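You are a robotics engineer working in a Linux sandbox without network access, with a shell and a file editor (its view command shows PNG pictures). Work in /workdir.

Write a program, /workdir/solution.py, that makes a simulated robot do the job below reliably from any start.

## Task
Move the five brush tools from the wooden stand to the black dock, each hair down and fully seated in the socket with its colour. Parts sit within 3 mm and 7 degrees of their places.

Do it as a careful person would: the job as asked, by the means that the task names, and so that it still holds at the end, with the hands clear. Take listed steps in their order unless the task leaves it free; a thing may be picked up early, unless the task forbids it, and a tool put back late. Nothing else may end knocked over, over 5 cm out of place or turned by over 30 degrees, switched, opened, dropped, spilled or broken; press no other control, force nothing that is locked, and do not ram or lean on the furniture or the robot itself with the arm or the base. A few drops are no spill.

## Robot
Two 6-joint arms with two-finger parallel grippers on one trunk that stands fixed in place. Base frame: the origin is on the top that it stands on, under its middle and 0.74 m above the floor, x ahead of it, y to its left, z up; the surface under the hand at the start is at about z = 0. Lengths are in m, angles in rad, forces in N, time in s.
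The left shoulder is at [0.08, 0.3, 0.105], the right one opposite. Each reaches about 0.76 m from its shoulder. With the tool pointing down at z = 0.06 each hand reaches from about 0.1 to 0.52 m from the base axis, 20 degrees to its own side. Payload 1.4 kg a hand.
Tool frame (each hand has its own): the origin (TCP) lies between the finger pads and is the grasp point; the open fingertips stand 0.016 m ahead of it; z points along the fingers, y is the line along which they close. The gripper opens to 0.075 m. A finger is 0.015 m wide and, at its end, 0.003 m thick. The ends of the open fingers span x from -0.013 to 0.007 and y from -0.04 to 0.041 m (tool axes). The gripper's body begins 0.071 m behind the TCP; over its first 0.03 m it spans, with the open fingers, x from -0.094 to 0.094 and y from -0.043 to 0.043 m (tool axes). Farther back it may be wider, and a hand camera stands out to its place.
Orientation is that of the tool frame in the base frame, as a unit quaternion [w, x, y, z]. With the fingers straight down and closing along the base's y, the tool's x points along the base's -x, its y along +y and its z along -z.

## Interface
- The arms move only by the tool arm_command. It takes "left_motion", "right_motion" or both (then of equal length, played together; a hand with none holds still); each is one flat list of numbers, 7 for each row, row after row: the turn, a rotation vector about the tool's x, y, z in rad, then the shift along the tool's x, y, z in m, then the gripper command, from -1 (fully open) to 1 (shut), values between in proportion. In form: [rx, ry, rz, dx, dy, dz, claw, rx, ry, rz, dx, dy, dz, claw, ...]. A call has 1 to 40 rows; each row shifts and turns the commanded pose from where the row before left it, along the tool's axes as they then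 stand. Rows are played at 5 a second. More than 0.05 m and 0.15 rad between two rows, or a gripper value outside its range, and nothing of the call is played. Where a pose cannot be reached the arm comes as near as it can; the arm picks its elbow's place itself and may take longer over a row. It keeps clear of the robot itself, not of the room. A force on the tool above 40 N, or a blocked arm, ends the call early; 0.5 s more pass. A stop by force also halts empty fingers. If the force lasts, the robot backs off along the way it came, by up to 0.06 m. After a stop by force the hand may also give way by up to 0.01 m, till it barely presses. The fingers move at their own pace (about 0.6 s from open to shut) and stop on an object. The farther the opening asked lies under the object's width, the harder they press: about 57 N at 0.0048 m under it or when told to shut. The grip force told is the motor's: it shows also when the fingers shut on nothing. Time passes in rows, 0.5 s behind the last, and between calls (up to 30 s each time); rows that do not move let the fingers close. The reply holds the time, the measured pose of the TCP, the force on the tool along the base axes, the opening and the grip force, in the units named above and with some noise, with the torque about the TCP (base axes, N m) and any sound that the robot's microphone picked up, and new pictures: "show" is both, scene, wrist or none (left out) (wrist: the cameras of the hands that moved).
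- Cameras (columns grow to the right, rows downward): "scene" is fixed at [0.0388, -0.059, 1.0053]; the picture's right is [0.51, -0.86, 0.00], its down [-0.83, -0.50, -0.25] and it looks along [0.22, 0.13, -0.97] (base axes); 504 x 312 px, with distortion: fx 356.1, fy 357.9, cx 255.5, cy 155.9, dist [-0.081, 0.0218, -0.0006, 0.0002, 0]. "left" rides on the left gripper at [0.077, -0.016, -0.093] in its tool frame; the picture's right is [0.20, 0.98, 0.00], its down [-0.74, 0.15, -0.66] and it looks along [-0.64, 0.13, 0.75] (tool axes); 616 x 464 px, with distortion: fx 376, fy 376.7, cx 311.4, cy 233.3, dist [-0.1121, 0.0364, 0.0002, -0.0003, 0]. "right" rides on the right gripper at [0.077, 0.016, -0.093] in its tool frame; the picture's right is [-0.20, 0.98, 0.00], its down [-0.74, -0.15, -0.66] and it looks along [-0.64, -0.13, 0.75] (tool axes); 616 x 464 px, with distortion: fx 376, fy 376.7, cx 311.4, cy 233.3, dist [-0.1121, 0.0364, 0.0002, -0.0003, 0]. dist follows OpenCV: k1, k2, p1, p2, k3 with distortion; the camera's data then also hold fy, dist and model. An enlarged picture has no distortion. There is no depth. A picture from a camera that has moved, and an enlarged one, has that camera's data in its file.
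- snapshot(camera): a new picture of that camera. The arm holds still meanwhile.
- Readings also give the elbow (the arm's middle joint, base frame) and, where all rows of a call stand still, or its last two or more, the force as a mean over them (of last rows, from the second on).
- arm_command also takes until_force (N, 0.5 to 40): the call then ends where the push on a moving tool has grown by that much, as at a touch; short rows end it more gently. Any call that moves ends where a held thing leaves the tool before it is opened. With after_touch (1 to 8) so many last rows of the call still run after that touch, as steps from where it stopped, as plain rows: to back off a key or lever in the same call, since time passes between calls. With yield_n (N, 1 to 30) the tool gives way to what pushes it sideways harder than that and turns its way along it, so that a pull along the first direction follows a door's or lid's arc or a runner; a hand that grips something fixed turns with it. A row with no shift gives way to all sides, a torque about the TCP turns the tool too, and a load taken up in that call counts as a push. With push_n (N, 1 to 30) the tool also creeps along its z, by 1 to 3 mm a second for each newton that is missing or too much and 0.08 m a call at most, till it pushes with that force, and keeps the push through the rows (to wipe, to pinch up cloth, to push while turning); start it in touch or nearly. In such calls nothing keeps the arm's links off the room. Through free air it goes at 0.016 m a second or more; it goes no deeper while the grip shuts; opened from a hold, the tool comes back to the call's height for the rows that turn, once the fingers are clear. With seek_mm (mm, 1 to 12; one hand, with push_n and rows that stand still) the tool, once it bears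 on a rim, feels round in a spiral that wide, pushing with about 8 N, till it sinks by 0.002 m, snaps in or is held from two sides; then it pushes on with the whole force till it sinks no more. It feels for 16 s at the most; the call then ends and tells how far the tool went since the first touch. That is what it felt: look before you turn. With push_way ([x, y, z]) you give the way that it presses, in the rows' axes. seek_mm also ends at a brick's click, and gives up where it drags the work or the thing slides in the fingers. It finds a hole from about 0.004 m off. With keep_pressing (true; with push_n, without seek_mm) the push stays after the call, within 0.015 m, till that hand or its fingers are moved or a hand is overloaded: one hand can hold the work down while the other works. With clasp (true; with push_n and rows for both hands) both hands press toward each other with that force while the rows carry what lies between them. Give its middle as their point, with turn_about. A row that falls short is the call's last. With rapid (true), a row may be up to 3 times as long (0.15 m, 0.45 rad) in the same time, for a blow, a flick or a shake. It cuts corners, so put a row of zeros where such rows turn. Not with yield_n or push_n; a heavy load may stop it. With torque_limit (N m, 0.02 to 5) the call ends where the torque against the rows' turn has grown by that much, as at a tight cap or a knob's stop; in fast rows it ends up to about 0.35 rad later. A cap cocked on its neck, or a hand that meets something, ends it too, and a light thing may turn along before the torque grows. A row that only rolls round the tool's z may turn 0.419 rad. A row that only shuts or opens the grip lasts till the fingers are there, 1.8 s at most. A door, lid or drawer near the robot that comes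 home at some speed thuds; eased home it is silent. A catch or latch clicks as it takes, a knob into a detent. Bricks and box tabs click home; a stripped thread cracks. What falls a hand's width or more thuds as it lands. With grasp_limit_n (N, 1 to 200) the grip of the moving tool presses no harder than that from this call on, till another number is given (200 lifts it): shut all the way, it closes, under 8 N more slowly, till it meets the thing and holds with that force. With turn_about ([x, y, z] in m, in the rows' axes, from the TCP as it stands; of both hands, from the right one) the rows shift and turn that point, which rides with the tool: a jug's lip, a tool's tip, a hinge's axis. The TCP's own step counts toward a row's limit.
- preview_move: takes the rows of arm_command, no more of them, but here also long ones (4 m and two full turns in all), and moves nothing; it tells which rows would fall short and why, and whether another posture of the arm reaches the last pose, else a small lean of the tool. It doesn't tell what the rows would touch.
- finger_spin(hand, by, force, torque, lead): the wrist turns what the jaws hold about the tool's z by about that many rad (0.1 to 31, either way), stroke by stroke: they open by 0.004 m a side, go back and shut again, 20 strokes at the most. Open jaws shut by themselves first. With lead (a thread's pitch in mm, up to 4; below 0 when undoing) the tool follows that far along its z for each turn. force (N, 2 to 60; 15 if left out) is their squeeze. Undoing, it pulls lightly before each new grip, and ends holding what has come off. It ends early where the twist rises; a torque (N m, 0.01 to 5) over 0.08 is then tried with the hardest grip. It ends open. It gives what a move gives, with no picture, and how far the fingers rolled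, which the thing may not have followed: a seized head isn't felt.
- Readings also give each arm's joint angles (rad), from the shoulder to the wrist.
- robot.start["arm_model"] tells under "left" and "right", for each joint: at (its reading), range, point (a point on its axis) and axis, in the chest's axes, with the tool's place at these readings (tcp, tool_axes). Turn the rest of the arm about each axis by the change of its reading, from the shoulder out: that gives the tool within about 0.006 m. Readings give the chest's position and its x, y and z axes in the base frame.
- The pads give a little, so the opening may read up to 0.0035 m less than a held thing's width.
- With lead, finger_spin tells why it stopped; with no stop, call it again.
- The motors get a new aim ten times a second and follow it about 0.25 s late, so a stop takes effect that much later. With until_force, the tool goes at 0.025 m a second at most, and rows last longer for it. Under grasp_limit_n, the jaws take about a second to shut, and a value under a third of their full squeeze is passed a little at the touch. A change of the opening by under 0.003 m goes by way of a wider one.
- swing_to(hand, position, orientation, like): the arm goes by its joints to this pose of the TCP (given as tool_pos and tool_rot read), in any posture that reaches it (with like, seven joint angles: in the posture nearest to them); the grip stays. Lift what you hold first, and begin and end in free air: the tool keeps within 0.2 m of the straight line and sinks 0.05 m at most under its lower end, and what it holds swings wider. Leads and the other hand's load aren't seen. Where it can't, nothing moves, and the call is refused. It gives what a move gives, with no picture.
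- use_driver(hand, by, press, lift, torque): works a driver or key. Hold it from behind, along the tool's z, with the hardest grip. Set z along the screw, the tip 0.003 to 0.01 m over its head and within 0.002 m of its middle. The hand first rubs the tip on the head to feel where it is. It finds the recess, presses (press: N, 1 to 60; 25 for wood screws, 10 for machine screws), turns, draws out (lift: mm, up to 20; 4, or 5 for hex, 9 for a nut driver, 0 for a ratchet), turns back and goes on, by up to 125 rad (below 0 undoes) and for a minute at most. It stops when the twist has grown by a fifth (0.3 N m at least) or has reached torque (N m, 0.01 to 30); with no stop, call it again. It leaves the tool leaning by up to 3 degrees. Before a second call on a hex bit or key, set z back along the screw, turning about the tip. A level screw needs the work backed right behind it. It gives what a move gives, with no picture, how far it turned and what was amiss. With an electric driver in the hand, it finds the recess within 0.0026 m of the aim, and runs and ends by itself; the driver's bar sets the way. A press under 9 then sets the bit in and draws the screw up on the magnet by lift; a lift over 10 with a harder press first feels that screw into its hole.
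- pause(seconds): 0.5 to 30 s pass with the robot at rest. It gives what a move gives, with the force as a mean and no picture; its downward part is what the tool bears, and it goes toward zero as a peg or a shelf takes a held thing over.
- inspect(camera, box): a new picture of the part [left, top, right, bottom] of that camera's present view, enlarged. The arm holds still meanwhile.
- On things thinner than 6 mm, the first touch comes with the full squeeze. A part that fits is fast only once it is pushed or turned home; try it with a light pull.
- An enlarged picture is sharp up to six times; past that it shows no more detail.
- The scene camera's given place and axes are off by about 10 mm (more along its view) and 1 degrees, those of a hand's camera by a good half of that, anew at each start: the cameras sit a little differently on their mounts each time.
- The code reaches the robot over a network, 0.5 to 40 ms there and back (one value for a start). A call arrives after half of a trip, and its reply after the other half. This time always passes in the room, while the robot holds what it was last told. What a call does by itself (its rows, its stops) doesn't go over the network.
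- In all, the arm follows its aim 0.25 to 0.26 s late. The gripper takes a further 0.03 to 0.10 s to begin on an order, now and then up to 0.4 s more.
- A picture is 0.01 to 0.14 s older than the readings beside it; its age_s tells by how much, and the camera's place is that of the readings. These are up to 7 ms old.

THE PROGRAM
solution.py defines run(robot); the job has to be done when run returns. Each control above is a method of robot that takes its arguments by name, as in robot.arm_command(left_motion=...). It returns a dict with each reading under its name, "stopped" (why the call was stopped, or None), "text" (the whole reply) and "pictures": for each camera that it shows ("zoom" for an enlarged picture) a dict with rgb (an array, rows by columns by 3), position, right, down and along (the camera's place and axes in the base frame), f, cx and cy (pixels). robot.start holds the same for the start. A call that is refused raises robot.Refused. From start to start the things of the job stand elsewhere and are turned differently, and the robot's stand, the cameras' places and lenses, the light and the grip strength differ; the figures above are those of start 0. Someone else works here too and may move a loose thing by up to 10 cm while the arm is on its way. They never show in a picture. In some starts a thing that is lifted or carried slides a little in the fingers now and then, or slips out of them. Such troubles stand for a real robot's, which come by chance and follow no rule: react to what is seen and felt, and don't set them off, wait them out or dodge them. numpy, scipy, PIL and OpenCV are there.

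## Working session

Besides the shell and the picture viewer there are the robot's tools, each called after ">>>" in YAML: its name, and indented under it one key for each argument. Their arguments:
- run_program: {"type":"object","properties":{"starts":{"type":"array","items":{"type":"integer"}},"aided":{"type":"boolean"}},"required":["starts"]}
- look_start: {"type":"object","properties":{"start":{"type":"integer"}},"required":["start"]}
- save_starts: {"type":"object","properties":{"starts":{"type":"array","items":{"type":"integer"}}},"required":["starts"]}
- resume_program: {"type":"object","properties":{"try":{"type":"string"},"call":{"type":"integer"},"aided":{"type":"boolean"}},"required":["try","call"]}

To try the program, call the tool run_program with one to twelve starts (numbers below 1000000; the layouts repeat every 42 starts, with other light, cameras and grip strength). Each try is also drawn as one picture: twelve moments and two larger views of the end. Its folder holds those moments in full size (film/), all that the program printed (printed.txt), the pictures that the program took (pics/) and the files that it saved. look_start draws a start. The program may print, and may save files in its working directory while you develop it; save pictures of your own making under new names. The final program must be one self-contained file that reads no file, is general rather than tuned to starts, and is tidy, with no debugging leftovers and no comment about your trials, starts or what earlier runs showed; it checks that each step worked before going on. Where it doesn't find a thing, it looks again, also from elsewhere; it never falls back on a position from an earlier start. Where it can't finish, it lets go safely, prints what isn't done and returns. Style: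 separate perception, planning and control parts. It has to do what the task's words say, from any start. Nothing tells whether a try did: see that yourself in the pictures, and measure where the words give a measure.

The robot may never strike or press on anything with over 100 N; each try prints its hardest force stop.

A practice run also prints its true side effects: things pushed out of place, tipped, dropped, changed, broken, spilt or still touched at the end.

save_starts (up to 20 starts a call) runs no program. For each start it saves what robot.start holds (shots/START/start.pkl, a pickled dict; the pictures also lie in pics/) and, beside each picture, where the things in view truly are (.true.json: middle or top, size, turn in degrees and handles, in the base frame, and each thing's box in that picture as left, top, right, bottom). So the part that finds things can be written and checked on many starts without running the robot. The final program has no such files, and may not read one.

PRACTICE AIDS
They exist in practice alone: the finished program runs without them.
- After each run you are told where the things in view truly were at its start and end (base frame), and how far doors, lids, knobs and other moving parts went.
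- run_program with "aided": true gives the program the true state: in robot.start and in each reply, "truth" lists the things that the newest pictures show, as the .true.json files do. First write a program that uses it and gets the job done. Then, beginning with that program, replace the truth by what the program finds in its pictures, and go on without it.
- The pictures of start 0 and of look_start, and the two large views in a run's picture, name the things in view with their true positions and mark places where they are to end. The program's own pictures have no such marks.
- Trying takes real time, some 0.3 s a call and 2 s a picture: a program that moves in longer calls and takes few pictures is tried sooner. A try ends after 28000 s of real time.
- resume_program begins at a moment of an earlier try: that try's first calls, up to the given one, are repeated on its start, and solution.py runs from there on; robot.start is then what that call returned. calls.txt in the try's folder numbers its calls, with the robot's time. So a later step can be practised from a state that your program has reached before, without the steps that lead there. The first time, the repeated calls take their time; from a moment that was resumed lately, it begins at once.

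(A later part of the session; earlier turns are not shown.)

>>> run_program:
  starts: [3001,3002,3003,3004,3005,3006,3007,3008,3009,3010,3011,3012]

```text
start 3001: the program ran to its end; ended at 252 s after 153 calls; force stops 0; side effects: none; picture: runs/050_start3001/film.png
truly, at the start (base frame, m): yellow brush tool middle [0.187, 0.181, 0.071], turned -28.0 degrees; blue brush tool middle [0.181, 0.052, 0.071], turned -113.0 degrees; red brush tool middle [0.221, 0.114, 0.071], turned 17.0 degrees; white brush tool middle [0.147, 0.119, 0.071], turned -83.0 degrees; green brush tool middle [0.255, 0.047, 0.071], turned -3.0 degrees; leaflet middle [0.515, -0.18, 0.133], turned -92.0 degrees; drying stand middle [0.193, 0.1, 0.041], turned -63.0 degrees
truly, at the end (base frame, m): yellow brush tool middle [0.275, -0.182, 0.071], turned -90.0 degrees; blue brush tool middle [0.275, -0.298, 0.071], turned -90.0 degrees; red brush tool middle [0.275, -0.124, 0.071], turned 90.0 degrees; white brush tool middle [0.275, -0.356, 0.071], turned -90.0 degrees; green brush tool middle [0.275, -0.24, 0.071], turned -90.0 degrees; drying stand middle [0.193, 0.1, 0.041], turned -63.0 degrees; leaflet middle [0.515, -0.18, 0.133], turned -92.0 degrees
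All five brushes are seated in their sockets.

start 3002: the program ran to its end; ended at 284 s after 172 calls; force stops 0; side effects: none; picture: runs/050_start3002/film.png
truly, at the start (base frame, m): yellow brush tool middle [0.369, 0.222, 0.071], turned -37.0 degrees; blue brush tool middle [0.342, 0.096, 0.071], turned -122.0 degrees; red brush tool middle [0.392, 0.151, 0.071], turned 8.0 degrees; white brush tool middle [0.319, 0.167, 0.071], turned -92.0 degrees; green brush tool middle [0.414, 0.079, 0.071], turned -12.0 degrees; drying stand middle [0.361, 0.141, 0.041], turned -72.0 degrees; leaflet middle [0.613, -0.084, 0.133], turned -85.0 degrees
truly, at the end (base frame, m): yellow brush tool middle [0.325, -0.132, 0.071], turned -90.0 degrees; blue brush tool middle [0.325, -0.248, 0.071], turned -90.0 degrees; red brush tool middle [0.325, -0.074, 0.071], turned -91.0 degrees; white brush tool middle [0.325, -0.306, 0.071], turned -90.0 degrees; green brush tool middle [0.325, -0.19, 0.071], turned -90.0 degrees; drying stand middle [0.361, 0.141, 0.041], turned -72.0 degrees
All five brushes are seated in their sockets.

start 3003: the program ran to its end; ended at 2424 s after 718 calls; force stops 0; side effects: none; picture: runs/050_start3003/film.png
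truly, at the start (base frame, m): yellow brush tool middle [0.299, 0.191, 0.071], turned -80.0 degrees; blue brush tool middle [0.193, 0.117, 0.071], turned -165.0 degrees; red brush tool middle [0.267, 0.123, 0.071], turned -35.0 degrees; white brush tool middle [0.225, 0.184, 0.071], turned -135.0 degrees; green brush tool middle [0.235, 0.055, 0.071], turned -55.0 degrees; drying stand middle [0.238, 0.137, 0.041], turned -115.0 degrees; leaflet middle [0.61, -0.173, 0.133], turned -73.0 degrees
truly, at the end (base frame, m): yellow brush tool middle [0.325, -0.132, 0.071], turned -90.0 degrees; blue brush tool middle [0.325, -0.248, 0.071], turned -90.0 degrees; red brush tool middle [0.325, -0.074, 0.071], turned -90.0 degrees; white brush tool middle [0.234, -0.318, 0.014], turned -159.0 degrees; green brush tool middle [0.325, -0.19, 0.071], turned -89.0 degrees; drying stand middle [0.238, 0.137, 0.041], turned -115.0 degrees
Trying again: the white brush is not where it was
Trying again: the white brush has slipped out of the fingers
Trying again: the white brush has slipped out of the fingers
Trying again: the arm cannot go that way
Not seated in the dock: white

start 3004: the program ran to its end; ended at 269 s after 146 calls; force stops 0; side effects: none; picture: runs/050_start3004/film.png
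truly, at the start (base frame, m): yellow brush tool middle [0.376, 0.252, 0.071], turned -78.0 degrees; blue brush tool middle [0.273, 0.174, 0.071], turned -163.0 degrees; red brush tool middle [0.347, 0.184, 0.071], turned -33.0 degrees; white brush tool middle [0.303, 0.243, 0.071], turned -133.0 degrees; green brush tool middle [0.317, 0.115, 0.071], turned -53.0 degrees; drying stand middle [0.317, 0.196, 0.041], turned -113.0 degrees; leaflet middle [0.558, -0.161, 0.133], turned -93.0 degrees
truly, at the end (base frame, m): yellow brush tool middle [0.325, -0.132, 0.071], turned -89.0 degrees; blue brush tool middle [0.325, -0.248, 0.071], turned 90.0 degrees; red brush tool middle [0.325, -0.074, 0.071], turned -90.0 degrees; white brush tool middle [0.325, -0.306, 0.071], turned -90.0 degrees; green brush tool middle [0.325, -0.19, 0.071], turned -91.0 degrees; drying stand middle [0.317, 0.196, 0.041], turned -113.0 degrees
All five brushes are seated in their sockets.

start 3005: the program ran to its end; ended at 213 s after 116 calls; force stops 0; side effects: none; picture: runs/050_start3005/film.png
truly, at the start (base frame, m): yellow brush tool middle [0.254, 0.146, 0.071], turned -25.0 degrees; blue brush tool middle [0.254, 0.017, 0.071], turned -110.0 degrees; red brush tool middle [0.291, 0.081, 0.071], turned 20.0 degrees; white brush tool middle [0.217, 0.082, 0.071], turned -80.0 degrees; green brush tool middle [0.328, 0.016, 0.071], turned 0.0 degrees; leaflet middle [0.659, -0.18, 0.133], turned -76.0 degrees; drying stand middle [0.263, 0.065, 0.041], turned -60.0 degrees
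truly, at the end (base frame, m): yellow brush tool middle [0.325, -0.232, 0.071], turned -90.0 degrees; blue brush tool middle [0.325, -0.348, 0.071], turned 90.0 degrees; red brush tool middle [0.325, -0.174, 0.071], turned 90.0 degrees; white brush tool middle [0.325, -0.406, 0.071], turned 90.0 degrees; green brush tool middle [0.325, -0.29, 0.071], turned 90.0 degrees; drying stand middle [0.263, 0.065, 0.041], turned -60.0 degrees
All five brushes are seated in their sockets.

start 3006: the program ran to its end; ended at 286 s after 162 calls; force stops 0; side effects: none; picture: runs/050_start3006/film.png
truly, at the start (base frame, m): yellow brush tool middle [0.37, 0.278, 0.071], turned -44.0 degrees; blue brush tool middle [0.327, 0.156, 0.071], turned -129.0 degrees; red brush tool middle [0.383, 0.205, 0.071], turned 1.0 degrees; white brush tool middle [0.314, 0.23, 0.071], turned -99.0 degrees; green brush tool middle [0.397, 0.131, 0.071], turned -19.0 degrees; drying stand middle [0.352, 0.199, 0.041], turned -79.0 degrees; leaflet middle [0.648, -0.044, 0.133], turned -87.0 degrees
truly, at the end (base frame, m): yellow brush tool middle [0.325, -0.132, 0.071], turned -90.0 degrees; blue brush tool middle [0.325, -0.248, 0.071], turned -90.0 degrees; red brush tool middle [0.325, -0.074, 0.071], turned -90.0 degrees; white brush tool middle [0.325, -0.306, 0.071], turned -90.0 degrees; green brush tool middle [0.325, -0.19, 0.071], turned -90.0 degrees; drying stand middle [0.352, 0.199, 0.041], turned -79.0 degrees
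All five brushes are seated in their sockets.

start 3007: the program ran to its end; ended at 256 s after 141 calls; force stops 0; side effects: none; picture: runs/050_start3007/film.png
truly, at the start (base frame, m): yellow brush tool middle [0.398, 0.177, 0.071], turned -65.0 degrees; blue brush tool middle [0.316, 0.078, 0.071], turned -150.0 degrees; red brush tool middle [0.385, 0.103, 0.071], turned -20.0 degrees; white brush tool middle [0.329, 0.151, 0.071], turned -120.0 degrees; green brush tool middle [0.372, 0.029, 0.071], turned -40.0 degrees; drying stand middle [0.354, 0.109, 0.041], turned -100.0 degrees; leaflet middle [0.607, -0.105, 0.133], turned -75.0 degrees
truly, at the end (base frame, m): yellow brush tool middle [0.275, -0.132, 0.071], turned -90.0 degrees; blue brush tool middle [0.275, -0.248, 0.071], turned -90.0 degrees; red brush tool middle [0.275, -0.074, 0.071], turned -90.0 degrees; white brush tool middle [0.275, -0.306, 0.071], turned 90.0 degrees; green brush tool middle [0.274, -0.19, 0.071], turned -90.0 degrees; drying stand middle [0.354, 0.109, 0.041], turned -100.0 degrees
All five brushes are seated in their sockets.

start 3008: the program ran to its end; ended at 205 s after 121 calls; force stops 0; side effects: none; picture: runs/050_start3008/film.png
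truly, at the start (base frame, m): yellow brush tool middle [0.249, 0.142, 0.071], turned -66.0 degrees; blue brush tool middle [0.165, 0.044, 0.071], turned -151.0 degrees; red brush tool middle [0.235, 0.068, 0.071], turned -21.0 degrees; white brush tool middle [0.179, 0.118, 0.071], turned -121.0 degrees; green brush tool middle [0.22, -0.005, 0.071], turned -41.0 degrees; leaflet middle [0.551, -0.144, 0.133], turned -70.0 degrees; drying stand middle [0.203, 0.075, 0.041], turned -101.0 degrees
truly, at the end (base frame, m): yellow brush tool middle [0.325, -0.132, 0.071], turned -90.0 degrees; blue brush tool middle [0.325, -0.248, 0.071], turned 89.0 degrees; red brush tool middle [0.325, -0.074, 0.071], turned -90.0 degrees; white brush tool middle [0.325, -0.306, 0.071], turned 90.0 degrees; green brush tool middle [0.325, -0.19, 0.071], turned -90.0 degrees; drying stand middle [0.203, 0.075, 0.041], turned -101.0 degrees
All five brushes are seated in their sockets.

start 3009: the program ran to its end; ended at 244 s after 136 calls; force stops 0; side effects: none; picture: runs/050_start3009/film.png
truly, at the start (base frame, m): yellow brush tool middle [0.365, 0.209, 0.071], turned -26.0 degrees; blue brush tool middle [0.364, 0.08, 0.071], turned -111.0 degrees; red brush tool middle [0.402, 0.144, 0.071], turned 19.0 degrees; white brush tool middle [0.328, 0.145, 0.071], turned -81.0 degrees; green brush tool middle [0.438, 0.078, 0.071], turned -1.0 degrees; drying stand middle [0.374, 0.128, 0.041], turned -61.0 degrees; leaflet middle [0.658, -0.08, 0.133], turned -85.0 degrees
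truly, at the end (base frame, m): yellow brush tool middle [0.325, -0.132, 0.071], turned -90.0 degrees; blue brush tool middle [0.325, -0.248, 0.071], turned -90.0 degrees; red brush tool middle [0.325, -0.074, 0.071], turned -90.0 degrees; white brush tool middle [0.325, -0.306, 0.071], turned -90.0 degrees; green brush tool middle [0.325, -0.19, 0.071], turned -90.0 degrees; drying stand middle [0.374, 0.128, 0.041], turned -61.0 degrees
All five brushes are seated in their sockets.

start 3010: the program ran to its end; ended at 287 s after 155 calls; force stops 0; side effects: none; picture: runs/050_start3010/film.png
truly, at the start (base frame, m): yellow brush tool middle [0.363, 0.231, 0.071], turned -46.0 degrees; blue brush tool middle [0.317, 0.11, 0.071], turned -131.0 degrees; red brush tool middle [0.375, 0.157, 0.071], turned -1.0 degrees; white brush tool middle [0.305, 0.184, 0.071], turned -101.0 degrees; green brush tool middle [0.386, 0.083, 0.071], turned -21.0 degrees; drying stand middle [0.343, 0.152, 0.041], turned -81.0 degrees; leaflet middle [0.647, -0.172, 0.133], turned -95.0 degrees
truly, at the end (base frame, m): yellow brush tool middle [0.325, -0.132, 0.071], turned -90.0 degrees; blue brush tool middle [0.325, -0.248, 0.071], turned -89.0 degrees; red brush tool middle [0.325, -0.074, 0.071], turned -90.0 degrees; white brush tool middle [0.325, -0.306, 0.071], turned -90.0 degrees; green brush tool middle [0.325, -0.19, 0.071], turned -90.0 degrees; drying stand middle [0.343, 0.152, 0.041], turned -81.0 degrees
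All five brushes are seated in their sockets.

start 3011: the program ran to its end; ended at 288 s after 162 calls; force stops 0; side effects: none; picture: runs/050_start3011/film.png
truly, at the start (base frame, m): yellow brush tool middle [0.392, 0.233, 0.071], turned -63.0 degrees; blue brush tool middle [0.313, 0.131, 0.071], turned -148.0 degrees; red brush tool middle [0.382, 0.159, 0.071], turned -18.0 degrees; white brush tool middle [0.324, 0.205, 0.071], turned -118.0 degrees; green brush tool middle [0.371, 0.085, 0.071], turned -38.0 degrees; drying stand middle [0.35, 0.163, 0.041], turned -98.0 degrees; leaflet middle [0.571, -0.028, 0.133], turned -92.0 degrees
truly, at the end (base frame, m): yellow brush tool middle [0.275, -0.132, 0.071], turned -90.0 degrees; blue brush tool middle [0.275, -0.248, 0.071], turned -90.0 degrees; red brush tool middle [0.275, -0.074, 0.071], turned -90.0 degrees; white brush tool middle [0.275, -0.306, 0.071], turned 90.0 degrees; green brush tool middle [0.275, -0.19, 0.071], turned -90.0 degrees; drying stand middle [0.35, 0.163, 0.041], turned -98.0 degrees
All five brushes are seated in their sockets.

start 3012: the program ran to its end; ended at 282 s after 149 calls; force stops 0; side effects: none; picture: runs/050_start3012/film.png
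truly, at the start (base frame, m): yellow brush tool middle [0.409, 0.243, 0.071], turned -79.0 degrees; blue brush tool middle [0.305, 0.167, 0.071], turned -164.0 degrees; red brush tool middle [0.378, 0.175, 0.071], turned -34.0 degrees; white brush tool middle [0.335, 0.235, 0.071], turned -134.0 degrees; green brush tool middle [0.348, 0.106, 0.071], turned -54.0 degrees; drying stand middle [0.349, 0.188, 0.041], turned -114.0 degrees; leaflet middle [0.638, -0.174, 0.133], turned -89.0 degrees
truly, at the end (base frame, m): yellow brush tool middle [0.325, -0.132, 0.071], turned -90.0 degrees; blue brush tool middle [0.325, -0.248, 0.071], turned 90.0 degrees; red brush tool middle [0.325, -0.074, 0.071], turned -90.0 degrees; white brush tool middle [0.325, -0.306, 0.071], turned 90.0 degrees; green brush tool middle [0.325, -0.19, 0.071], turned -90.0 degrees; drying stand middle [0.349, 0.188, 0.041], turned -114.0 degrees
All five brushes are seated in their sockets.
```

View /workdir/runs/050_start3003/film.png

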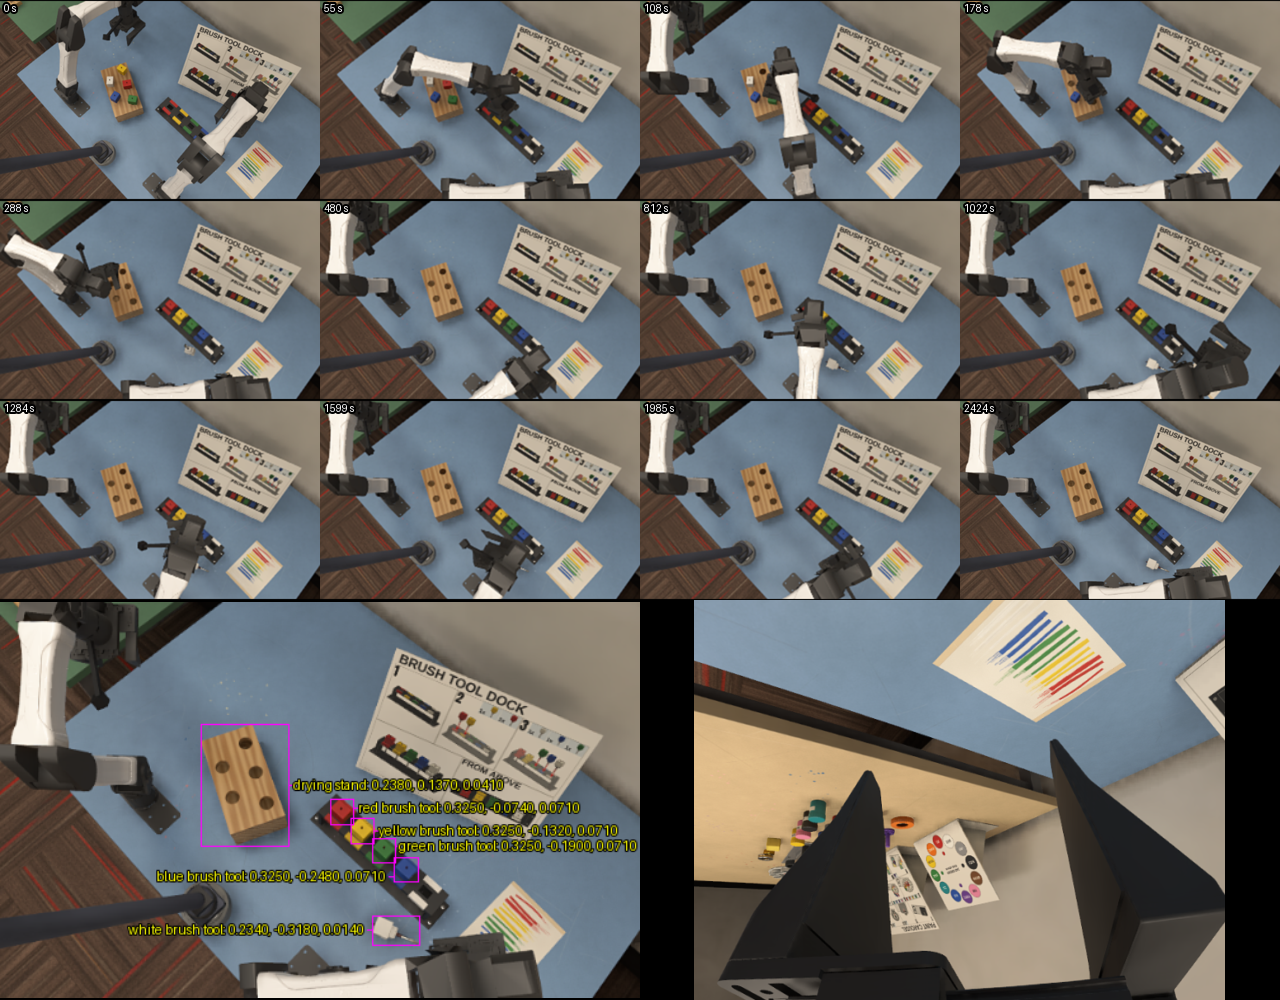

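```bash
cd /workdir; ls runs/050_start3003/pics | grep png | tr '\n' ' '; echo; awk '{printf "%s:%s:%s ", $1,$2,substr($4,1,4)}' runs/050_start3003/calls.txt | fold -w 220 | head -60; cat src/d_lost.py
```

```text
000_left.png 000_right.png 000_scene.png 004_left.png 006_left.png 010_right.png 013_right.png 017_left.png 021_left.png 027_left.png 032_left.png 042_left.png 045_left.png 048_left.png 056_left.png 061_left.png 068_left.png 073_right.png 076_right.png 082_right.png 088_right.png 095_right.png 098_right.png 103_left.png 106_left.png 109_left.png 116_left.png 121_left.png 129_left.png 133_right.png 136_right.png 143_right.png 147_right.png 156_right.png 167_right.png 170_right.png 174_right.png 189_left.png 192_left.png 194_left.png 197_right.png 200_right.png 202_right.png 204_right.png 208_right.png 212_right.png 214_right.png 227_left.png 229_left.png 232_left.png 235_right.png 237_right.png 240_right.png 242_right.png 246_right.png 248_right.png 250_right.png 252_right.png 255_right.png 257_right.png 259_right.png 263_right.png 265_right.png 267_right.png 269_right.png 273_left.png 276_right.png 279_right.png 282_right.png 285_left.png 287_left.png 290_left.png 294_left.png 296_left.png 298_left.png 301_right.png 305_right.png 307_right.png 309_right.png 313_left.png 318_right.png 320_right.png 322_right.png 326_left.png 328_left.png 331_left.png 333_left.png 335_left.png 337_left.png 341_right.png 343_right.png 345_right.png 347_right.png 351_right.png 354_right.png 356_right.png 359_left.png 361_left.png 365_left.png 368_left.png 371_left.png 374_left.png 377_left.png 379_left.png 382_left.png 384_left.png 388_right.png 390_right.png 393_right.png 395_right.png 397_right.png 400_right.png 402_right.png 404_right.png 406_right.png 410_right.png 412_right.png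 414_right.png 416_right.png 418_right.png 421_right.png 424_right.png 426_right.png 428_right.png 430_right.png 432_right.png 435_left.png 437_left.png 439_left.png 443_left.png 446_left.png 448_left.png 450_left.png 453_right.png 455_right.png 457_right.png 460_right.png 464_right.png 467_right.png 470_right.png 473_right.png 476_right.png 480_right.png 483_right.png 485_right.png 489_left.png 493_right.png 495_right.png 497_right.png 501_left.png 503_left.png 505_left.png 508_right.png 510_right.png 512_right.png 514_right.png 517_left.png 519_left.png 523_left.png 526_left.png 529_right.png 531_right.png 533_right.png 535_right.png 537_right.png 539_right.png 541_right.png 544_right.png 547_right.png 549_right.png 551_right.png 554_right.png 556_right.png 558_right.png 560_right.png 562_right.png 565_right.png 567_right.png 569_right.png 571_right.png 573_right.png 575_right.png 578_left.png 581_right.png 583_right.png 585_right.png 589_left.png 591_left.png 593_left.png 596_left.png 599_left.png 601_left.png 604_right.png 607_right.png 610_right.png 613_right.png 617_right.png 620_right.png 622_right.png 626_left.png 630_right.png 632_right.png 634_right.png 637_left.png 639_left.png 642_left.png 645_right.png 649_left.png 652_left.png 654_left.png 658_right.png 660_right.png 662_right.png 664_right.png 666_right.png 669_right.png 672_right.png 674_right.png 676_right.png 679_right.png 682_right.png 684_right.png 686_right.png 689_right.png 691_right.png 693_right.png 695_right.png 698_right.png 700_right.png 702_right.png 704_right.png 706_right.png 709_right.png 711_right.png 714_right.png 716_right.png 719_right.png 722_left.png 724_left.png 727_left.png 730_left.png 733_left.png 735_left.png 737_left.png 740_right.png 742_right.png 744_right.png 747_right.png 750_right.png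 752_right.png 754_right.png 759_left.png 761_left.png 763_left.png 765_left.png 768_right.png 770_right.png 772_right.png 774_right.png 777_left.png 779_left.png 782_left.png 785_left.png 
1:3.2:arm_ 2:7.4:arm_ 3:7.4:snap 4:9.9:arm_ 5:10.0:snap 6:16.7:arm_ 7:21.7:arm_ 8:21.8:snap 9:24.2:arm_ 10:24.3:snap 11:30.9:arm_ 12:35.6:arm_ 13:35.7:snap 14:36.8:arm_ 15:38.7:arm_ 16:38.7:snap 17:40.5:arm_ 18:41.8:arm_
 19:43.8:arm_ 20:46.7:arm_ 21:46.8:snap 22:48.9:arm_ 23:49.6:arm_ 24:52.5:arm_ 25:52.5:snap 26:53.8:arm_ 27:54.5:arm_ 28:55.3:arm_ 29:56.8:arm_ 30:57.6:arm_ 31:59.1:arm_ 32:60.3:arm_ 33:60.3:snap 34:65.9:arm_ 35:66.0:sna
p 36:67.1:arm_ 37:69.1:arm_ 38:69.2:snap 39:70.9:arm_ 40:71.6:arm_ 41:73.0:arm_ 42:74.9:arm_ 43:78.1:arm_ 44:78.2:snap 45:79.8:arm_ 46:80.6:arm_ 47:83.4:arm_ 48:83.5:snap 49:84.6:arm_ 50:86.2:arm_ 51:86.9:arm_ 52:88.3:ar
m_ 53:89.6:arm_ 54:89.7:snap 55:99.5:arm_ 56:107.6:arm_ 57:107.7:snap 58:108.8:arm_ 59:110.5:arm_ 60:110.6:snap 61:112.2:arm_ 62:113.6:arm_ 63:115.6:arm_ 64:118.8:arm_ 65:118.8:snap 66:120.2:arm_ 67:120.9:arm_ 68:121.7:a
rm_ 69:124.5:arm_ 70:124.5:snap 71:125.7:arm_ 72:127.2:arm_ 73:128.0:arm_ 74:129.3:arm_ 75:130.7:arm_ 76:130.7:snap 77:136.8:arm_ 78:136.8:snap 79:140.3:arm_ 80:149.1:arm_ 81:153.3:arm_ 82:153.3:snap 83:159.8:arm_ 84:159
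.8:snap 85:160.9:arm_ 86:162.8:arm_ 87:162.9:snap 88:164.6:arm_ 89:165.3:arm_ 90:166.7:arm_ 91:168.6:arm_ 92:174.6:arm_ 93:174.7:snap 94:178.4:arm_ 95:179.1:arm_ 96:182.0:arm_ 97:182.0:snap 98:183.2:arm_ 99:184.0:arm_ 10
0:185.6:arm_ 101:186.3:arm_ 102:187.6:arm_ 103:189.0:arm_ 104:189.0:snap 105:198.7:arm_ 106:203.8:arm_ 107:203.9:snap 108:205.0:arm_ 109:207.0:arm_ 110:207.0:snap 111:211.0:arm_ 112:211.8:arm_ 113:213.1:arm_ 114:215.1:ar
m_ 115:220.1:arm_ 116:220.1:snap 117:221.5:arm_ 118:222.3:arm_ 119:225.1:arm_ 120:225.1:snap 121:228.4:arm_ 122:229.2:arm_ 123:229.9:arm_ 124:230.7:arm_ 125:231.4:arm_ 126:232.9:arm_ 127:233.9:arm_ 128:233.9:snap 129:235
.2:arm_ 130:235.9:arm_ 131:236.7:arm_ 132:237.4:arm_ 133:238.2:arm_ 134:239.7:arm_ 135:240.5:arm_ 136:241.8:arm_ 137:243.0:arm_ 138:243.0:snap 139:254.3:arm_ 140:254.3:snap 141:255.5:arm_ 142:257.4:arm_ 143:258.1:arm_ 14
4:258.2:snap 145:261.9:arm_ 146:262.6:arm_ 147:263.4:arm_ 148:264.1:arm_ 149:264.9:arm_ 150:266.0:arm_ 151:267.4:arm_ 152:269.3:arm_ 153:272.6:arm_ 154:273.4:arm_ 155:274.7:arm_ 156:277.3:arm_ 157:281.5:arm_ 158:281.5:sn
ap 159:287.8:arm_ 160:287.9:snap 161:292.4:arm_ 162:292.5:snap 163:297.4:arm_ 164:300.6:arm_ 165:300.6:snap 166:306.1:arm_ 167:306.2:snap 168:313.6:arm_ 169:313.6:snap 170:317.9:arm_ 171:317.9:snap 172:333.9:arm_ 173:335
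.6:arm_ 174:335.7:snap 175:341.0:arm_ 176:341.1:prev 177:345.4:arm_ 178:345.5:snap 179:348.6:arm_ 180:348.7:snap 181:351.4:arm_ 182:352.2:arm_ 183:353.5:arm_ 184:354.3:arm_ 185:359.5:arm_ 186:366.4:arm_ 187:367.1:arm_ 18
8:368.4:arm_ 189:372.4:arm_ 190:377.2:arm_ 191:377.2:snap 192:386.4:arm_ 193:386.5:snap 194:402.9:arm_ 195:402.9:snap 196:407.9:arm_ 197:411.6:arm_ 198:411.7:snap 199:419.9:arm_ 200:420.0:snap 201:429.7:arm_ 202:429.8:sn
ap 203:441.2:arm_ 204:441.3:snap 205:455.1:arm_ 206:456.7:arm_ 207:456.7:snap 208:461.1:arm_ 209:461.1:snap 210:465.3:arm_ 211:465.4:snap 212:473.4:arm_ 213:473.4:snap 214:480.3:arm_ 215:480.4:snap 216:485.0:arm_ 217:485
.1:snap 218:499.7:arm_ 219:499.7:snap 220:513.5:arm_ 221:514.6:arm_ 222:514.6:snap 223:523.0:arm_ 224:523.0:snap 225:527.2:arm_ 226:527.2:snap 227:532.8:arm_ 228:532.9:snap 229:538.6:arm_ 230:542.2:arm_ 231:542.2:snap 23
2:548.5:arm_ 233:556.3:arm_ 234:556.3:snap 235:568.0:arm_ 236:569.8:arm_ 237:569.9:snap 238:575.9:arm_ 239:575.9:snap 240:584.4:arm_ 241:587.9:arm_ 242:588.0:snap 243:591.1:arm_ 244:591.2:snap 245:602.4:arm_ 246:604.4:ar
m_ 247:604.4:snap 248:614.0:arm_ 249:615.2:arm_ 250:615.2:snap 251:618.3:arm_ 252:618.4:snap 253:621.7:arm_ 254:621.8:snap 255:628.0:arm_ 256:631.3:arm_ 257:631.4:snap 258:645.1:arm_ 259:646.6:arm_ 260:646.7:snap 261:651
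.6:arm_ 262:651.6:snap 263:660.5:arm_ 264:660.6:snap 265:664.7:arm_ 266:673.4:arm_ 267:674.8:arm_ 268:674.8:snap 269:684.8:arm_ 270:686.1:arm_ 271:689.7:arm_ 272:689.7:snap 273:694.0:arm_ 274:694.1:snap 275:708.3:arm_ 27
6:708.3:snap 277:718.0:arm_ 278:726.2:arm_ 279:726.2:snap 280:731.3:arm_ 281:731.4:snap 282:740.9:arm_ 283:742.0:arm_ 284:742.1:snap 285:754.1:arm_ 286:754.1:snap 287:760.7:arm_ 288:760.8:snap 289:763.8:arm_ 290:763.8:sn
ap 291:766.9:arm_ 292:772.3:arm_ 293:772.3:snap 294:780.9:arm_ 295:780.9:snap 296:789.7:arm_ 297:789.7:snap 298:800.9:arm_ 299:801.0:snap 300:812.2:arm_ 301:813.4:arm_ 302:813.4:snap 303:827.6:arm_ 304:828.9:arm_ 305:829
.0:snap 306:835.0:arm_ 307:835.1:snap 308:841.8:arm_ 309:846.7:arm_ 310:846.8:snap 311:853.0:arm_ 312:853.0:snap 313:863.3:arm_ 314:864.6:arm_ 315:864.7:snap 316:874.2:arm_ 317:876.4:arm_ 318:876.5:snap 319:886.4:arm_ 32
0:889.4:arm_ 321:889.4:snap 322:899.4:arm_ 323:901.6:arm_ 324:901.6:snap 325:908.9:arm_ 326:908.9:snap 327:914.5:arm_ 328:914.5:snap 329:923.8:arm_ 330:924.8:arm_ 331:924.8:snap 332:935.5:arm_ 333:935.5:snap 334:944.7:ar
m_ 335:946.0:arm_ 336:949.6:arm_ 337:949.6:snap 338:955.6:arm_ 339:955.7:snap 340:961.5:arm_ 341:961.5:snap 342:965.9:arm_ 343:966.0:snap 344:976.4:arm_ 345:976.5:snap 346:988.4:arm_ 347:989.8:arm_ 348:989.8:snap 349:995
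.6:arm_ 350:995.6:snap 351:1002.5:arm_ 352:1002.6:snap 353:1007.3:arm_ 354:1007.3:snap 355:1022.3:arm_ 356:1024.3:arm_ 357:1024.4:snap 358:1031.4:arm_ 359:1031.5:snap 360:1037.1:arm_ 361:1037.1:snap 362:1047.8:arm_ 363:1
047.8:snap 364:1061.5:arm_ 365:1061.6:snap 366:1073.3:arm_ 367:1075.4:arm_ 368:1075.5:snap 369:1090.7:arm_ 370:1090.7:snap 371:1096.0:arm_ 372:1096.1:snap 373:1102.5:arm_ 374:1102.6:snap 375:1111.5:arm_ 376:1111.6:snap 3
77:1119.9:arm_ 378:1120.0:snap 379:1124.0:arm_ 380:1128.4:arm_ 381:1128.4:snap 382:1132.5:arm_ 383:1132.5:snap 384:1135.6:arm_ 385:1135.7:snap 386:1146.8:arm_ 387:1148.3:arm_ 388:1148.3:snap 389:1157.4:arm_ 390:1158.7:ar
m_ 391:1158.8:snap 392:1162.5:arm_ 393:1162.5:snap 394:1166.6:arm_ 395:1166.7:snap 396:1172.8:arm_ 397:1176.2:arm_ 398:1176.2:snap 399:1182.1:arm_ 400:1182.1:snap 401:1192.9:arm_ 402:1192.9:snap 403:1205.9:arm_ 404:1207.
2:arm_ 405:1207.3:snap 406:1219.0:arm_ 407:1220.8:arm_ 408:1220.8:snap 409:1232.2:arm_ 410:1234.4:arm_ 411:1234.4:snap 412:1245.9:arm_ 413:1247.6:arm_ 414:1247.7:snap 415:1257.4:arm_ 416:1259.6:arm_ 417:1259.6:snap 418:1
270.6:arm_ 419:1272.4:arm_ 420:1272.4:snap 421:1284.0:arm_ 422:1286.1:arm_ 423:1286.2:snap 424:1295.1:arm_ 425:1297.3:arm_ 426:1297.3:snap 427:1306.3:arm_ 428:1306.3:snap 429:1312.0:arm_ 430:1320.5:arm_ 431:1321.9:arm_ 4
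32:1321.9:snap 433:1331.9:arm_ 434:1333.2:arm_ 435:1336.8:arm_ 436:1336.8:snap 437:1341.2:arm_ 438:1341.3:snap 439:1347.4:arm_ 440:1347.5:snap 441:1356.9:arm_ 442:1364.3:arm_ 443:1364.3:snap 444:1369.8:arm_ 445:1369.8:sn
ap 446:1379.4:arm_ 447:1379.4:snap 448:1382.5:arm_ 449:1387.9:arm_ 450:1388.0:snap 451:1396.8:arm_ 452:1396.9:snap 453:1403.5:arm_ 454:1403.6:snap 455:1412.5:arm_ 456:1412.5:snap 457:1418.3:arm_ 458:1423.1:arm_ 459:1423.
1:snap 460:1427.6:arm_ 461:1427.6:snap 462:1437.4:arm_ 463:1438.8:arm_ 464:1438.8:snap 465:1447.8:arm_ 466:1449.8:arm_ 467:1449.8:snap 468:1460.4:arm_ 469:1463.0:arm_ 470:1463.0:snap 471:1468.5:arm_ 472:1468.5:snap 473:1
478.9:arm_ 474:1478.9:snap 475:1491.2:arm_ 476:1491.3:snap 477:1495.5:arm_ 478:1495.5:snap 479:1503.9:arm_ 480:1504.0:snap 481:1510.2:arm_ 482:1510.3:snap 483:1515.0:arm_ 484:1515.1:snap 485:1528.6:arm_ 486:1530.6:arm_ 4
87:1530.6:snap 488:1537.9:arm_ 489:1538.0:snap 490:1542.9:arm_ 491:1542.9:snap 492:1555.7:arm_ 493:1557.8:arm_ 494:1557.9:snap 495:1566.9:arm_ 496:1566.9:snap 497:1574.6:arm_ 498:1574.7:snap 499:1587.5:arm_ 500:1587.6:sn
ap 501:1592.7:arm_ 502:1592.8:snap 503:1598.9:arm_ 504:1598.9:snap 505:1607.8:arm_ 506:1607.8:snap 507:1614.9:arm_ 508:1615.0:snap 509:1623.3:arm_ 510:1623.3:snap 511:1632.0:arm_ 512:1632.1:snap 513:1635.8:arm_ 514:1635.
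9:snap 515:1640.9:arm_ 516:1644.6:arm_ 517:1644.7:snap 518:1651.0:arm_ 519:1659.0:arm_ 520:1659.0:snap 521:1670.8:arm_ 522:1670.9:snap 523:1677.0:arm_ 524:1677.0:snap 525:1682.1:arm_ 526:1685.7:arm_ 527:1685.7:snap 528:1
688.8:arm_ 529:1688.8:snap 530:1693.7:arm_ 531:1693.8:snap 532:1704.8:arm_ 533:1705.9:arm_ 534:1706.0:snap 535:1716.1:arm_ 536:1718.2:arm_ 537:1718.3:snap 538:1722.3:arm_ 539:1722.3:snap 540:1728.2:arm_ 541:1731.5:arm_ 5
42:1731.6:snap 543:1744.3:arm_ 544:1745.8:arm_ 545:1745.9:snap 546:1755.9:arm_ 547:1758.0:arm_ 548:1758.1:snap 549:1769.4:arm_ 550:1771.1:arm_ 551:1771.2:snap 552:1782.0:arm_ 553:1783.8:arm_ 554:1783.8:snap 555:1794.8:ar
m_ 556:1796.5:arm_ 557:1796.6:snap 558:1804.6:arm_ 559:1804.7:snap 560:1813.5:arm_ 561:1822.1:arm_ 562:1823.4:arm_ 563:1823.5:snap 564:1833.5:arm_ 565:1834.9:arm_ 566:1838.5:arm_ 567:1838.5:snap 568:1843.5:arm_ 569:1843.
5:snap 570:1849.0:arm_ 571:1849.0:snap 572:1858.1:arm_ 573:1865.5:arm_ 574:1865.5:snap 575:1869.8:arm_ 576:1869.9:snap 577:1879.8:arm_ 578:1879.8:snap 579:1883.0:arm_ 580:1888.2:arm_ 581:1888.2:snap 582:1894.5:arm_ 583:1
897.5:arm_ 584:1902.2:arm_ 585:1902.3:snap 586:1911.5:arm_ 587:1913.2:arm_ 588:1913.3:snap 589:1921.2:arm_ 590:1921.3:snap 591:1930.5:arm_ 592:1931.9:arm_ 593:1935.2:arm_ 594:1935.3:snap 595:1941.4:arm_ 596:1941.4:snap 5
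97:1948.0:arm_ 598:1948.0:snap 599:1953.3:arm_ 600:1953.4:snap 601:1963.4:arm_ 602:1963.4:snap 603:1976.0:arm_ 604:1977.6:arm_ 605:1977.6:snap 606:1985.4:arm_ 607:1985.4:snap 608:1994.4:arm_ 609:1994.5:snap 610:2002.2:ar
m_ 611:2002.3:snap 612:2015.2:arm_ 613:2017.0:arm_ 614:2017.0:snap 615:2027.5:arm_ 616:2029.2:arm_ 617:2029.3:snap 618:2043.0:arm_ 619:2043.0:snap 620:2048.1:arm_ 621:2048.1:snap 622:2060.1:arm_ 623:2061.9:arm_ 624:2061.
9:snap 625:2066.6:arm_ 626:2066.7:snap 627:2080.6:arm_ 628:2080.6:snap 629:2086.3:arm_ 630:2086.3:snap 631:2091.6:arm_ 632:2091.7:snap 633:2102.3:arm_ 634:2102.4:snap 635:2118.2:arm_ 636:2118.2:snap 637:2124.2:arm_ 638:2
124.2:snap 639:2127.8:arm_ 640:2127.9:snap 641:2140.5:arm_ 642:2142.5:arm_ 643:2142.5:snap 644:2156.7:arm_ 645:2156.8:snap 646:2168.1:arm_ 647:2170.7:arm_ 648:2170.7:snap 649:2176.2:arm_ 650:2176.2:snap 651:2187.6:arm_ 6
52:2189.0:arm_ 653:2189.0:snap 654:2193.3:arm_ 655:2196.9:arm_ 656:2196.9:snap 657:2201.2:arm_ 658:2201.2:snap 659:2204.4:arm_ 660:2204.4:snap 661:2215.3:arm_ 662:2216.9:arm_ 663:2216.9:snap 664:2225.8:arm_ 665:2226.7:ar
m_ 666:2226.8:snap 667:2230.6:arm_ 668:2230.7:snap 669:2234.9:arm_ 670:2235.0:snap 671:2241.2:arm_ 672:2244.6:arm_ 673:2244.6:snap 674:2250.9:arm_ 675:2250.9:snap 676:2263.0:arm_ 677:2263.1:snap 678:2277.5:arm_ 679:2278.
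8:arm_ 680:2278.9:snap 681:2291.1:arm_ 682:2292.0:arm_ 683:2292.1:snap 684:2296.9:arm_ 685:2297.0:snap 686:2301.2:arm_ 687:2301.2:snap 688:2313.0:arm_ 689:2321.6:arm_ 690:2323.0:arm_ 691:2323.0:snap 692:2327.3:arm_ 693:2
327.4:snap 694:2332.7:arm_ 695:2332.7:snap 696:2342.3:arm_ 697:2342.3:snap 698:2345.4:arm_ 699:2350.8:arm_ 700:2350.8:snap 701:2359.5:arm_ 702:2359.6:snap 703:2365.8:arm_ 704:2365.9:snap 705:2375.0:arm_ 706:2375.1:snap 7
07:2381.2:arm_ 708:2386.0:arm_ 709:2386.0:snap 710:2390.7:arm_ 711:2390.7:snap 712:2400.9:arm_ 713:2402.2:arm_ 714:2402.2:snap 715:2411.6:arm_ 716:2413.6:arm_ 717:2413.6:snap 718:2423.6:arm_ # ---------------------------------------------------------------- perception: finding a loose brush

HEAD_MIDDLE = np.array([0, 0, 0.014])


class Patch:
    """A patch of one colour in a picture, which may be the head of a brush."""

    HEAD = [Box(None, 2 * box.half, box.pose[:3, 3], 0.001) for box in head_shape("any").boxes]

    def __init__(self, picture, mask, others):
        self.picture, self.others = picture, others
        left, top, width, height = cv2.boundingRect(np.uint8(mask))
        middle, side = np.array([left + width / 2, top + height / 2]), 0.75 * max(width, height)
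        pixels = middle + side * np.array(list(itertools.product(np.linspace(-1, 1, 22), repeat=2)))
        pixels = pixels[picture.shows(pixels)]
        self.rays, self.filled = picture.rays(pixels), sampled(np.float32(mask), pixels[None])[0]
        self.ray = picture.rays(np.argwhere(mask).mean(axis=0)[None, ::-1])[0]
        self.depths = np.min([box.entry(picture.eye, picture.eye + self.rays) for box in others], axis=0)

    def at_height(self, heights):
        return self.picture.eye + np.multiply.outer((heights - self.picture.eye[2]) / self.ray[2], self.ray)

    def miss(self, point):
        """How far the patch's ray passes from a point."""
        return np.linalg.norm(np.cross(point - self.picture.eye, self.ray))

    def head_entry(self, rots, middles, points):
        eyes, points = ((places - middles[:, None]) @ rots + HEAD_MIDDLE for places in (self.picture.eye, points))
        return np.minimum(*(box.entry(eyes, points) for box in self.HEAD))

    def thin_parts(self, rots, middles):
        """How clearly the shaft and the knob of each brush stand out where they are not hidden."""
        eye = self.picture.eye
        heights = np.r_[np.linspace(-0.05, -0.018, 6), 0.037, 0.039] - HEAD_MIDDLE[2]
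        points = middles[:, None] + heights[:, None] * rots[:, None, :, 2]
        across = np.cross(rots[:, :, 2], middles - eye)[:, None]
        across = across / np.linalg.norm(across, axis=2, keepdims=True) * np.where(heights > 0, KNOB * 1.3, SHAFT)[:, None]
        on, left, right = (sampled(self.picture.rgb, self.picture.project(points + side * across)) for side in (0, -1, 1))
        contrast = np.minimum(np.linalg.norm(on - left, axis=2), np.linalg.norm(on - right, axis=2))
        entry = np.min([self.head_entry(rots, middles, points), *(box.entry(eye, points) for box in self.others)], axis=0)
        shown = self.picture.shows(self.picture.project(points)) & (entry > 1)
        return np.where(shown, ramp(contrast, 0.03, 0.15), 0.35).mean(axis=1)

    def scores(self, rots, middles):
        """How well brushes that are turned so and have their heads about there explain the patch."""
        eye = self.picture.eye
        covered = self.head_entry(rots, middles, eye + self.rays) < self.depths
        shifts = np.average(self.rays, 0, self.filled) - covered @ self.rays / np.maximum(covered.sum(axis=1, keepdims=True), 1)
        shifts = np.clip(shifts * np.linalg.norm(middles - eye, axis=1, keepdims=True), -0.008, 0.008)
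        covered = self.head_entry(rots, middles + shifts, eye + self.rays) < self.depths
        overlap = covered @ self.filled / np.maximum(covered, self.filled).sum(axis=1)
        return overlap + 0.2 * self.thin_parts(rots, middles + shifts) - (shifts ** 2).sum(axis=1) / 0.03 ** 2


def crossing(patches):
    """The point that lies nearest to the rays of all patches."""
    across = [np.eye(3) - np.outer(patch.ray, patch.ray) for patch in patches]
    return np.linalg.solve(sum(across), sum(part @ patch.picture.eye for part, patch in zip(across, patches)))


def may_be_one(patches):
    """Whether patches seen from different sides may show the same thing on or over the table."""
    if np.ptp([patch.ray for patch in patches], axis=0).max() < 0.15:
        return False
    point = crossing(patches)
    return -0.01 < point[2] < 0.17 and all(patch.miss(point) < 0.012 for patch in patches)


def oddness(rots, middles):
    """What speaks against poses of a brush: hair in the table, a slant on it, or hair up on a fixture."""
    slopes, heights = rots[:, 2, 2], middles[:, 2]
    sunk = np.maximum((BRUSH_DROP + HEAD_MIDDLE[2]) * slopes - heights - 0.005, 0)
    return 10 * sunk + 0.04 * ramp(np.abs(slopes), 0.03, 0.2) * (heights < 0.035) + 0.1 * ramp(slopes, -0.1, -0.4) * (heights > 0.05)


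def laid_flat(brush, sight):
    """The brush lying flat on the table or a fixture if it nearly does, which may shift it along the line of sight."""
    axis, middle = np.abs(brush[2, :2]).argmax(), moved(brush, BLOCK_MIDDLE)
    up, height = brush[:3, axis] * np.sign(brush[2, axis]), wrapped(middle[2] - BLOCK[axis] / 2, TOP)
    if up[2] < 0.96 or abs(height) > 0.02:
        return brush
    return shifted(turned(brush, Rotation.align_vectors([(0, 0, 1)], [up])[0].as_rotvec(), middle), -sight * height / sight[2])


def fit_brush(patches):
    """The score and the pose of the brush that best explains patches seen from one side or from several."""
    random, rots = np.random.default_rng(0), Rotation.random(1500, 0).as_matrix()
    middles = np.tile(crossing(patches), (1500, 1)) if patches[1:] else patches[0].at_height(np.linspace(0.014, 0.13, 1500))
    for share in (1.0, 0.7, 0.5, 0.3, 0.15, 0.1):
        scores = np.mean([patch.scores(rots, middles) for patch in patches], axis=0) - oddness(rots, middles)
        best = np.argsort(-scores)[:round(50 * share)].repeat(round(9 / share))
        pose = frame(rots[best[0]], middles[best[0]] - rots[best[0]] @ HEAD_MIDDLE)
        steps = random.normal(size=(len(best), 6)) * np.repeat((0.15, 0.003), 3) * share
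        rots, middles = Rotation.from_rotvec(steps[:, :3]).as_matrix() @ rots[best], middles[best] + steps[:, 3:]
    return scores.max(), laid_flat(pose, sum(patch.ray for patch in patches))


def opened(mask):
    """The mask without its specks and slivers."""
    return cv2.morphologyEx(np.uint8(mask), cv2.MORPH_OPEN, np.ones((3, 3)))


def patches_in(picture, colour, labels, others):
    """The patches of a colour that have about the size of a brush's head. Labels are boxes to pass over."""
    _, parts = cv2.connectedComponents(opened(picture.maps[colour] > 0.5))
    picture = picture.copy()
    for box in labels:
        picture.hide(box.corners())
    parts *= opened((parts > 0) & (picture.hidden == 0))
    patches = []
    for index in np.flatnonzero(np.bincount(parts.ravel())[1:] > 150) + 1:
        patch = Patch(picture, parts == index, others)
        distance = (picture.eye[2] - BLOCK[1] / 2) / max(1e-3, -patch.ray[2])
        if distance < 0.7 and 0.022 < math.sqrt((parts == index).sum()) * distance / picture.focal[0] < 0.12:
            patches.append(patch)
    return patches


def locate_loose(picture, colour, guess, others):
    """A loose brush close to the camera. One that lies flat has little room to be tilted or raised."""
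    tilt, height = (0.03, 0.003) if abs(guess[2, 2]) < 0.04 else (0.12, 0.008)
    doubt = covariance_of(tilt, tilt, 0.1, 0.007, 0.007, height)
    return locate_fixture(picture, head_shape(colour), guess, others, doubt, frame(place=moved(guess, BLOCK_MIDDLE)))
```

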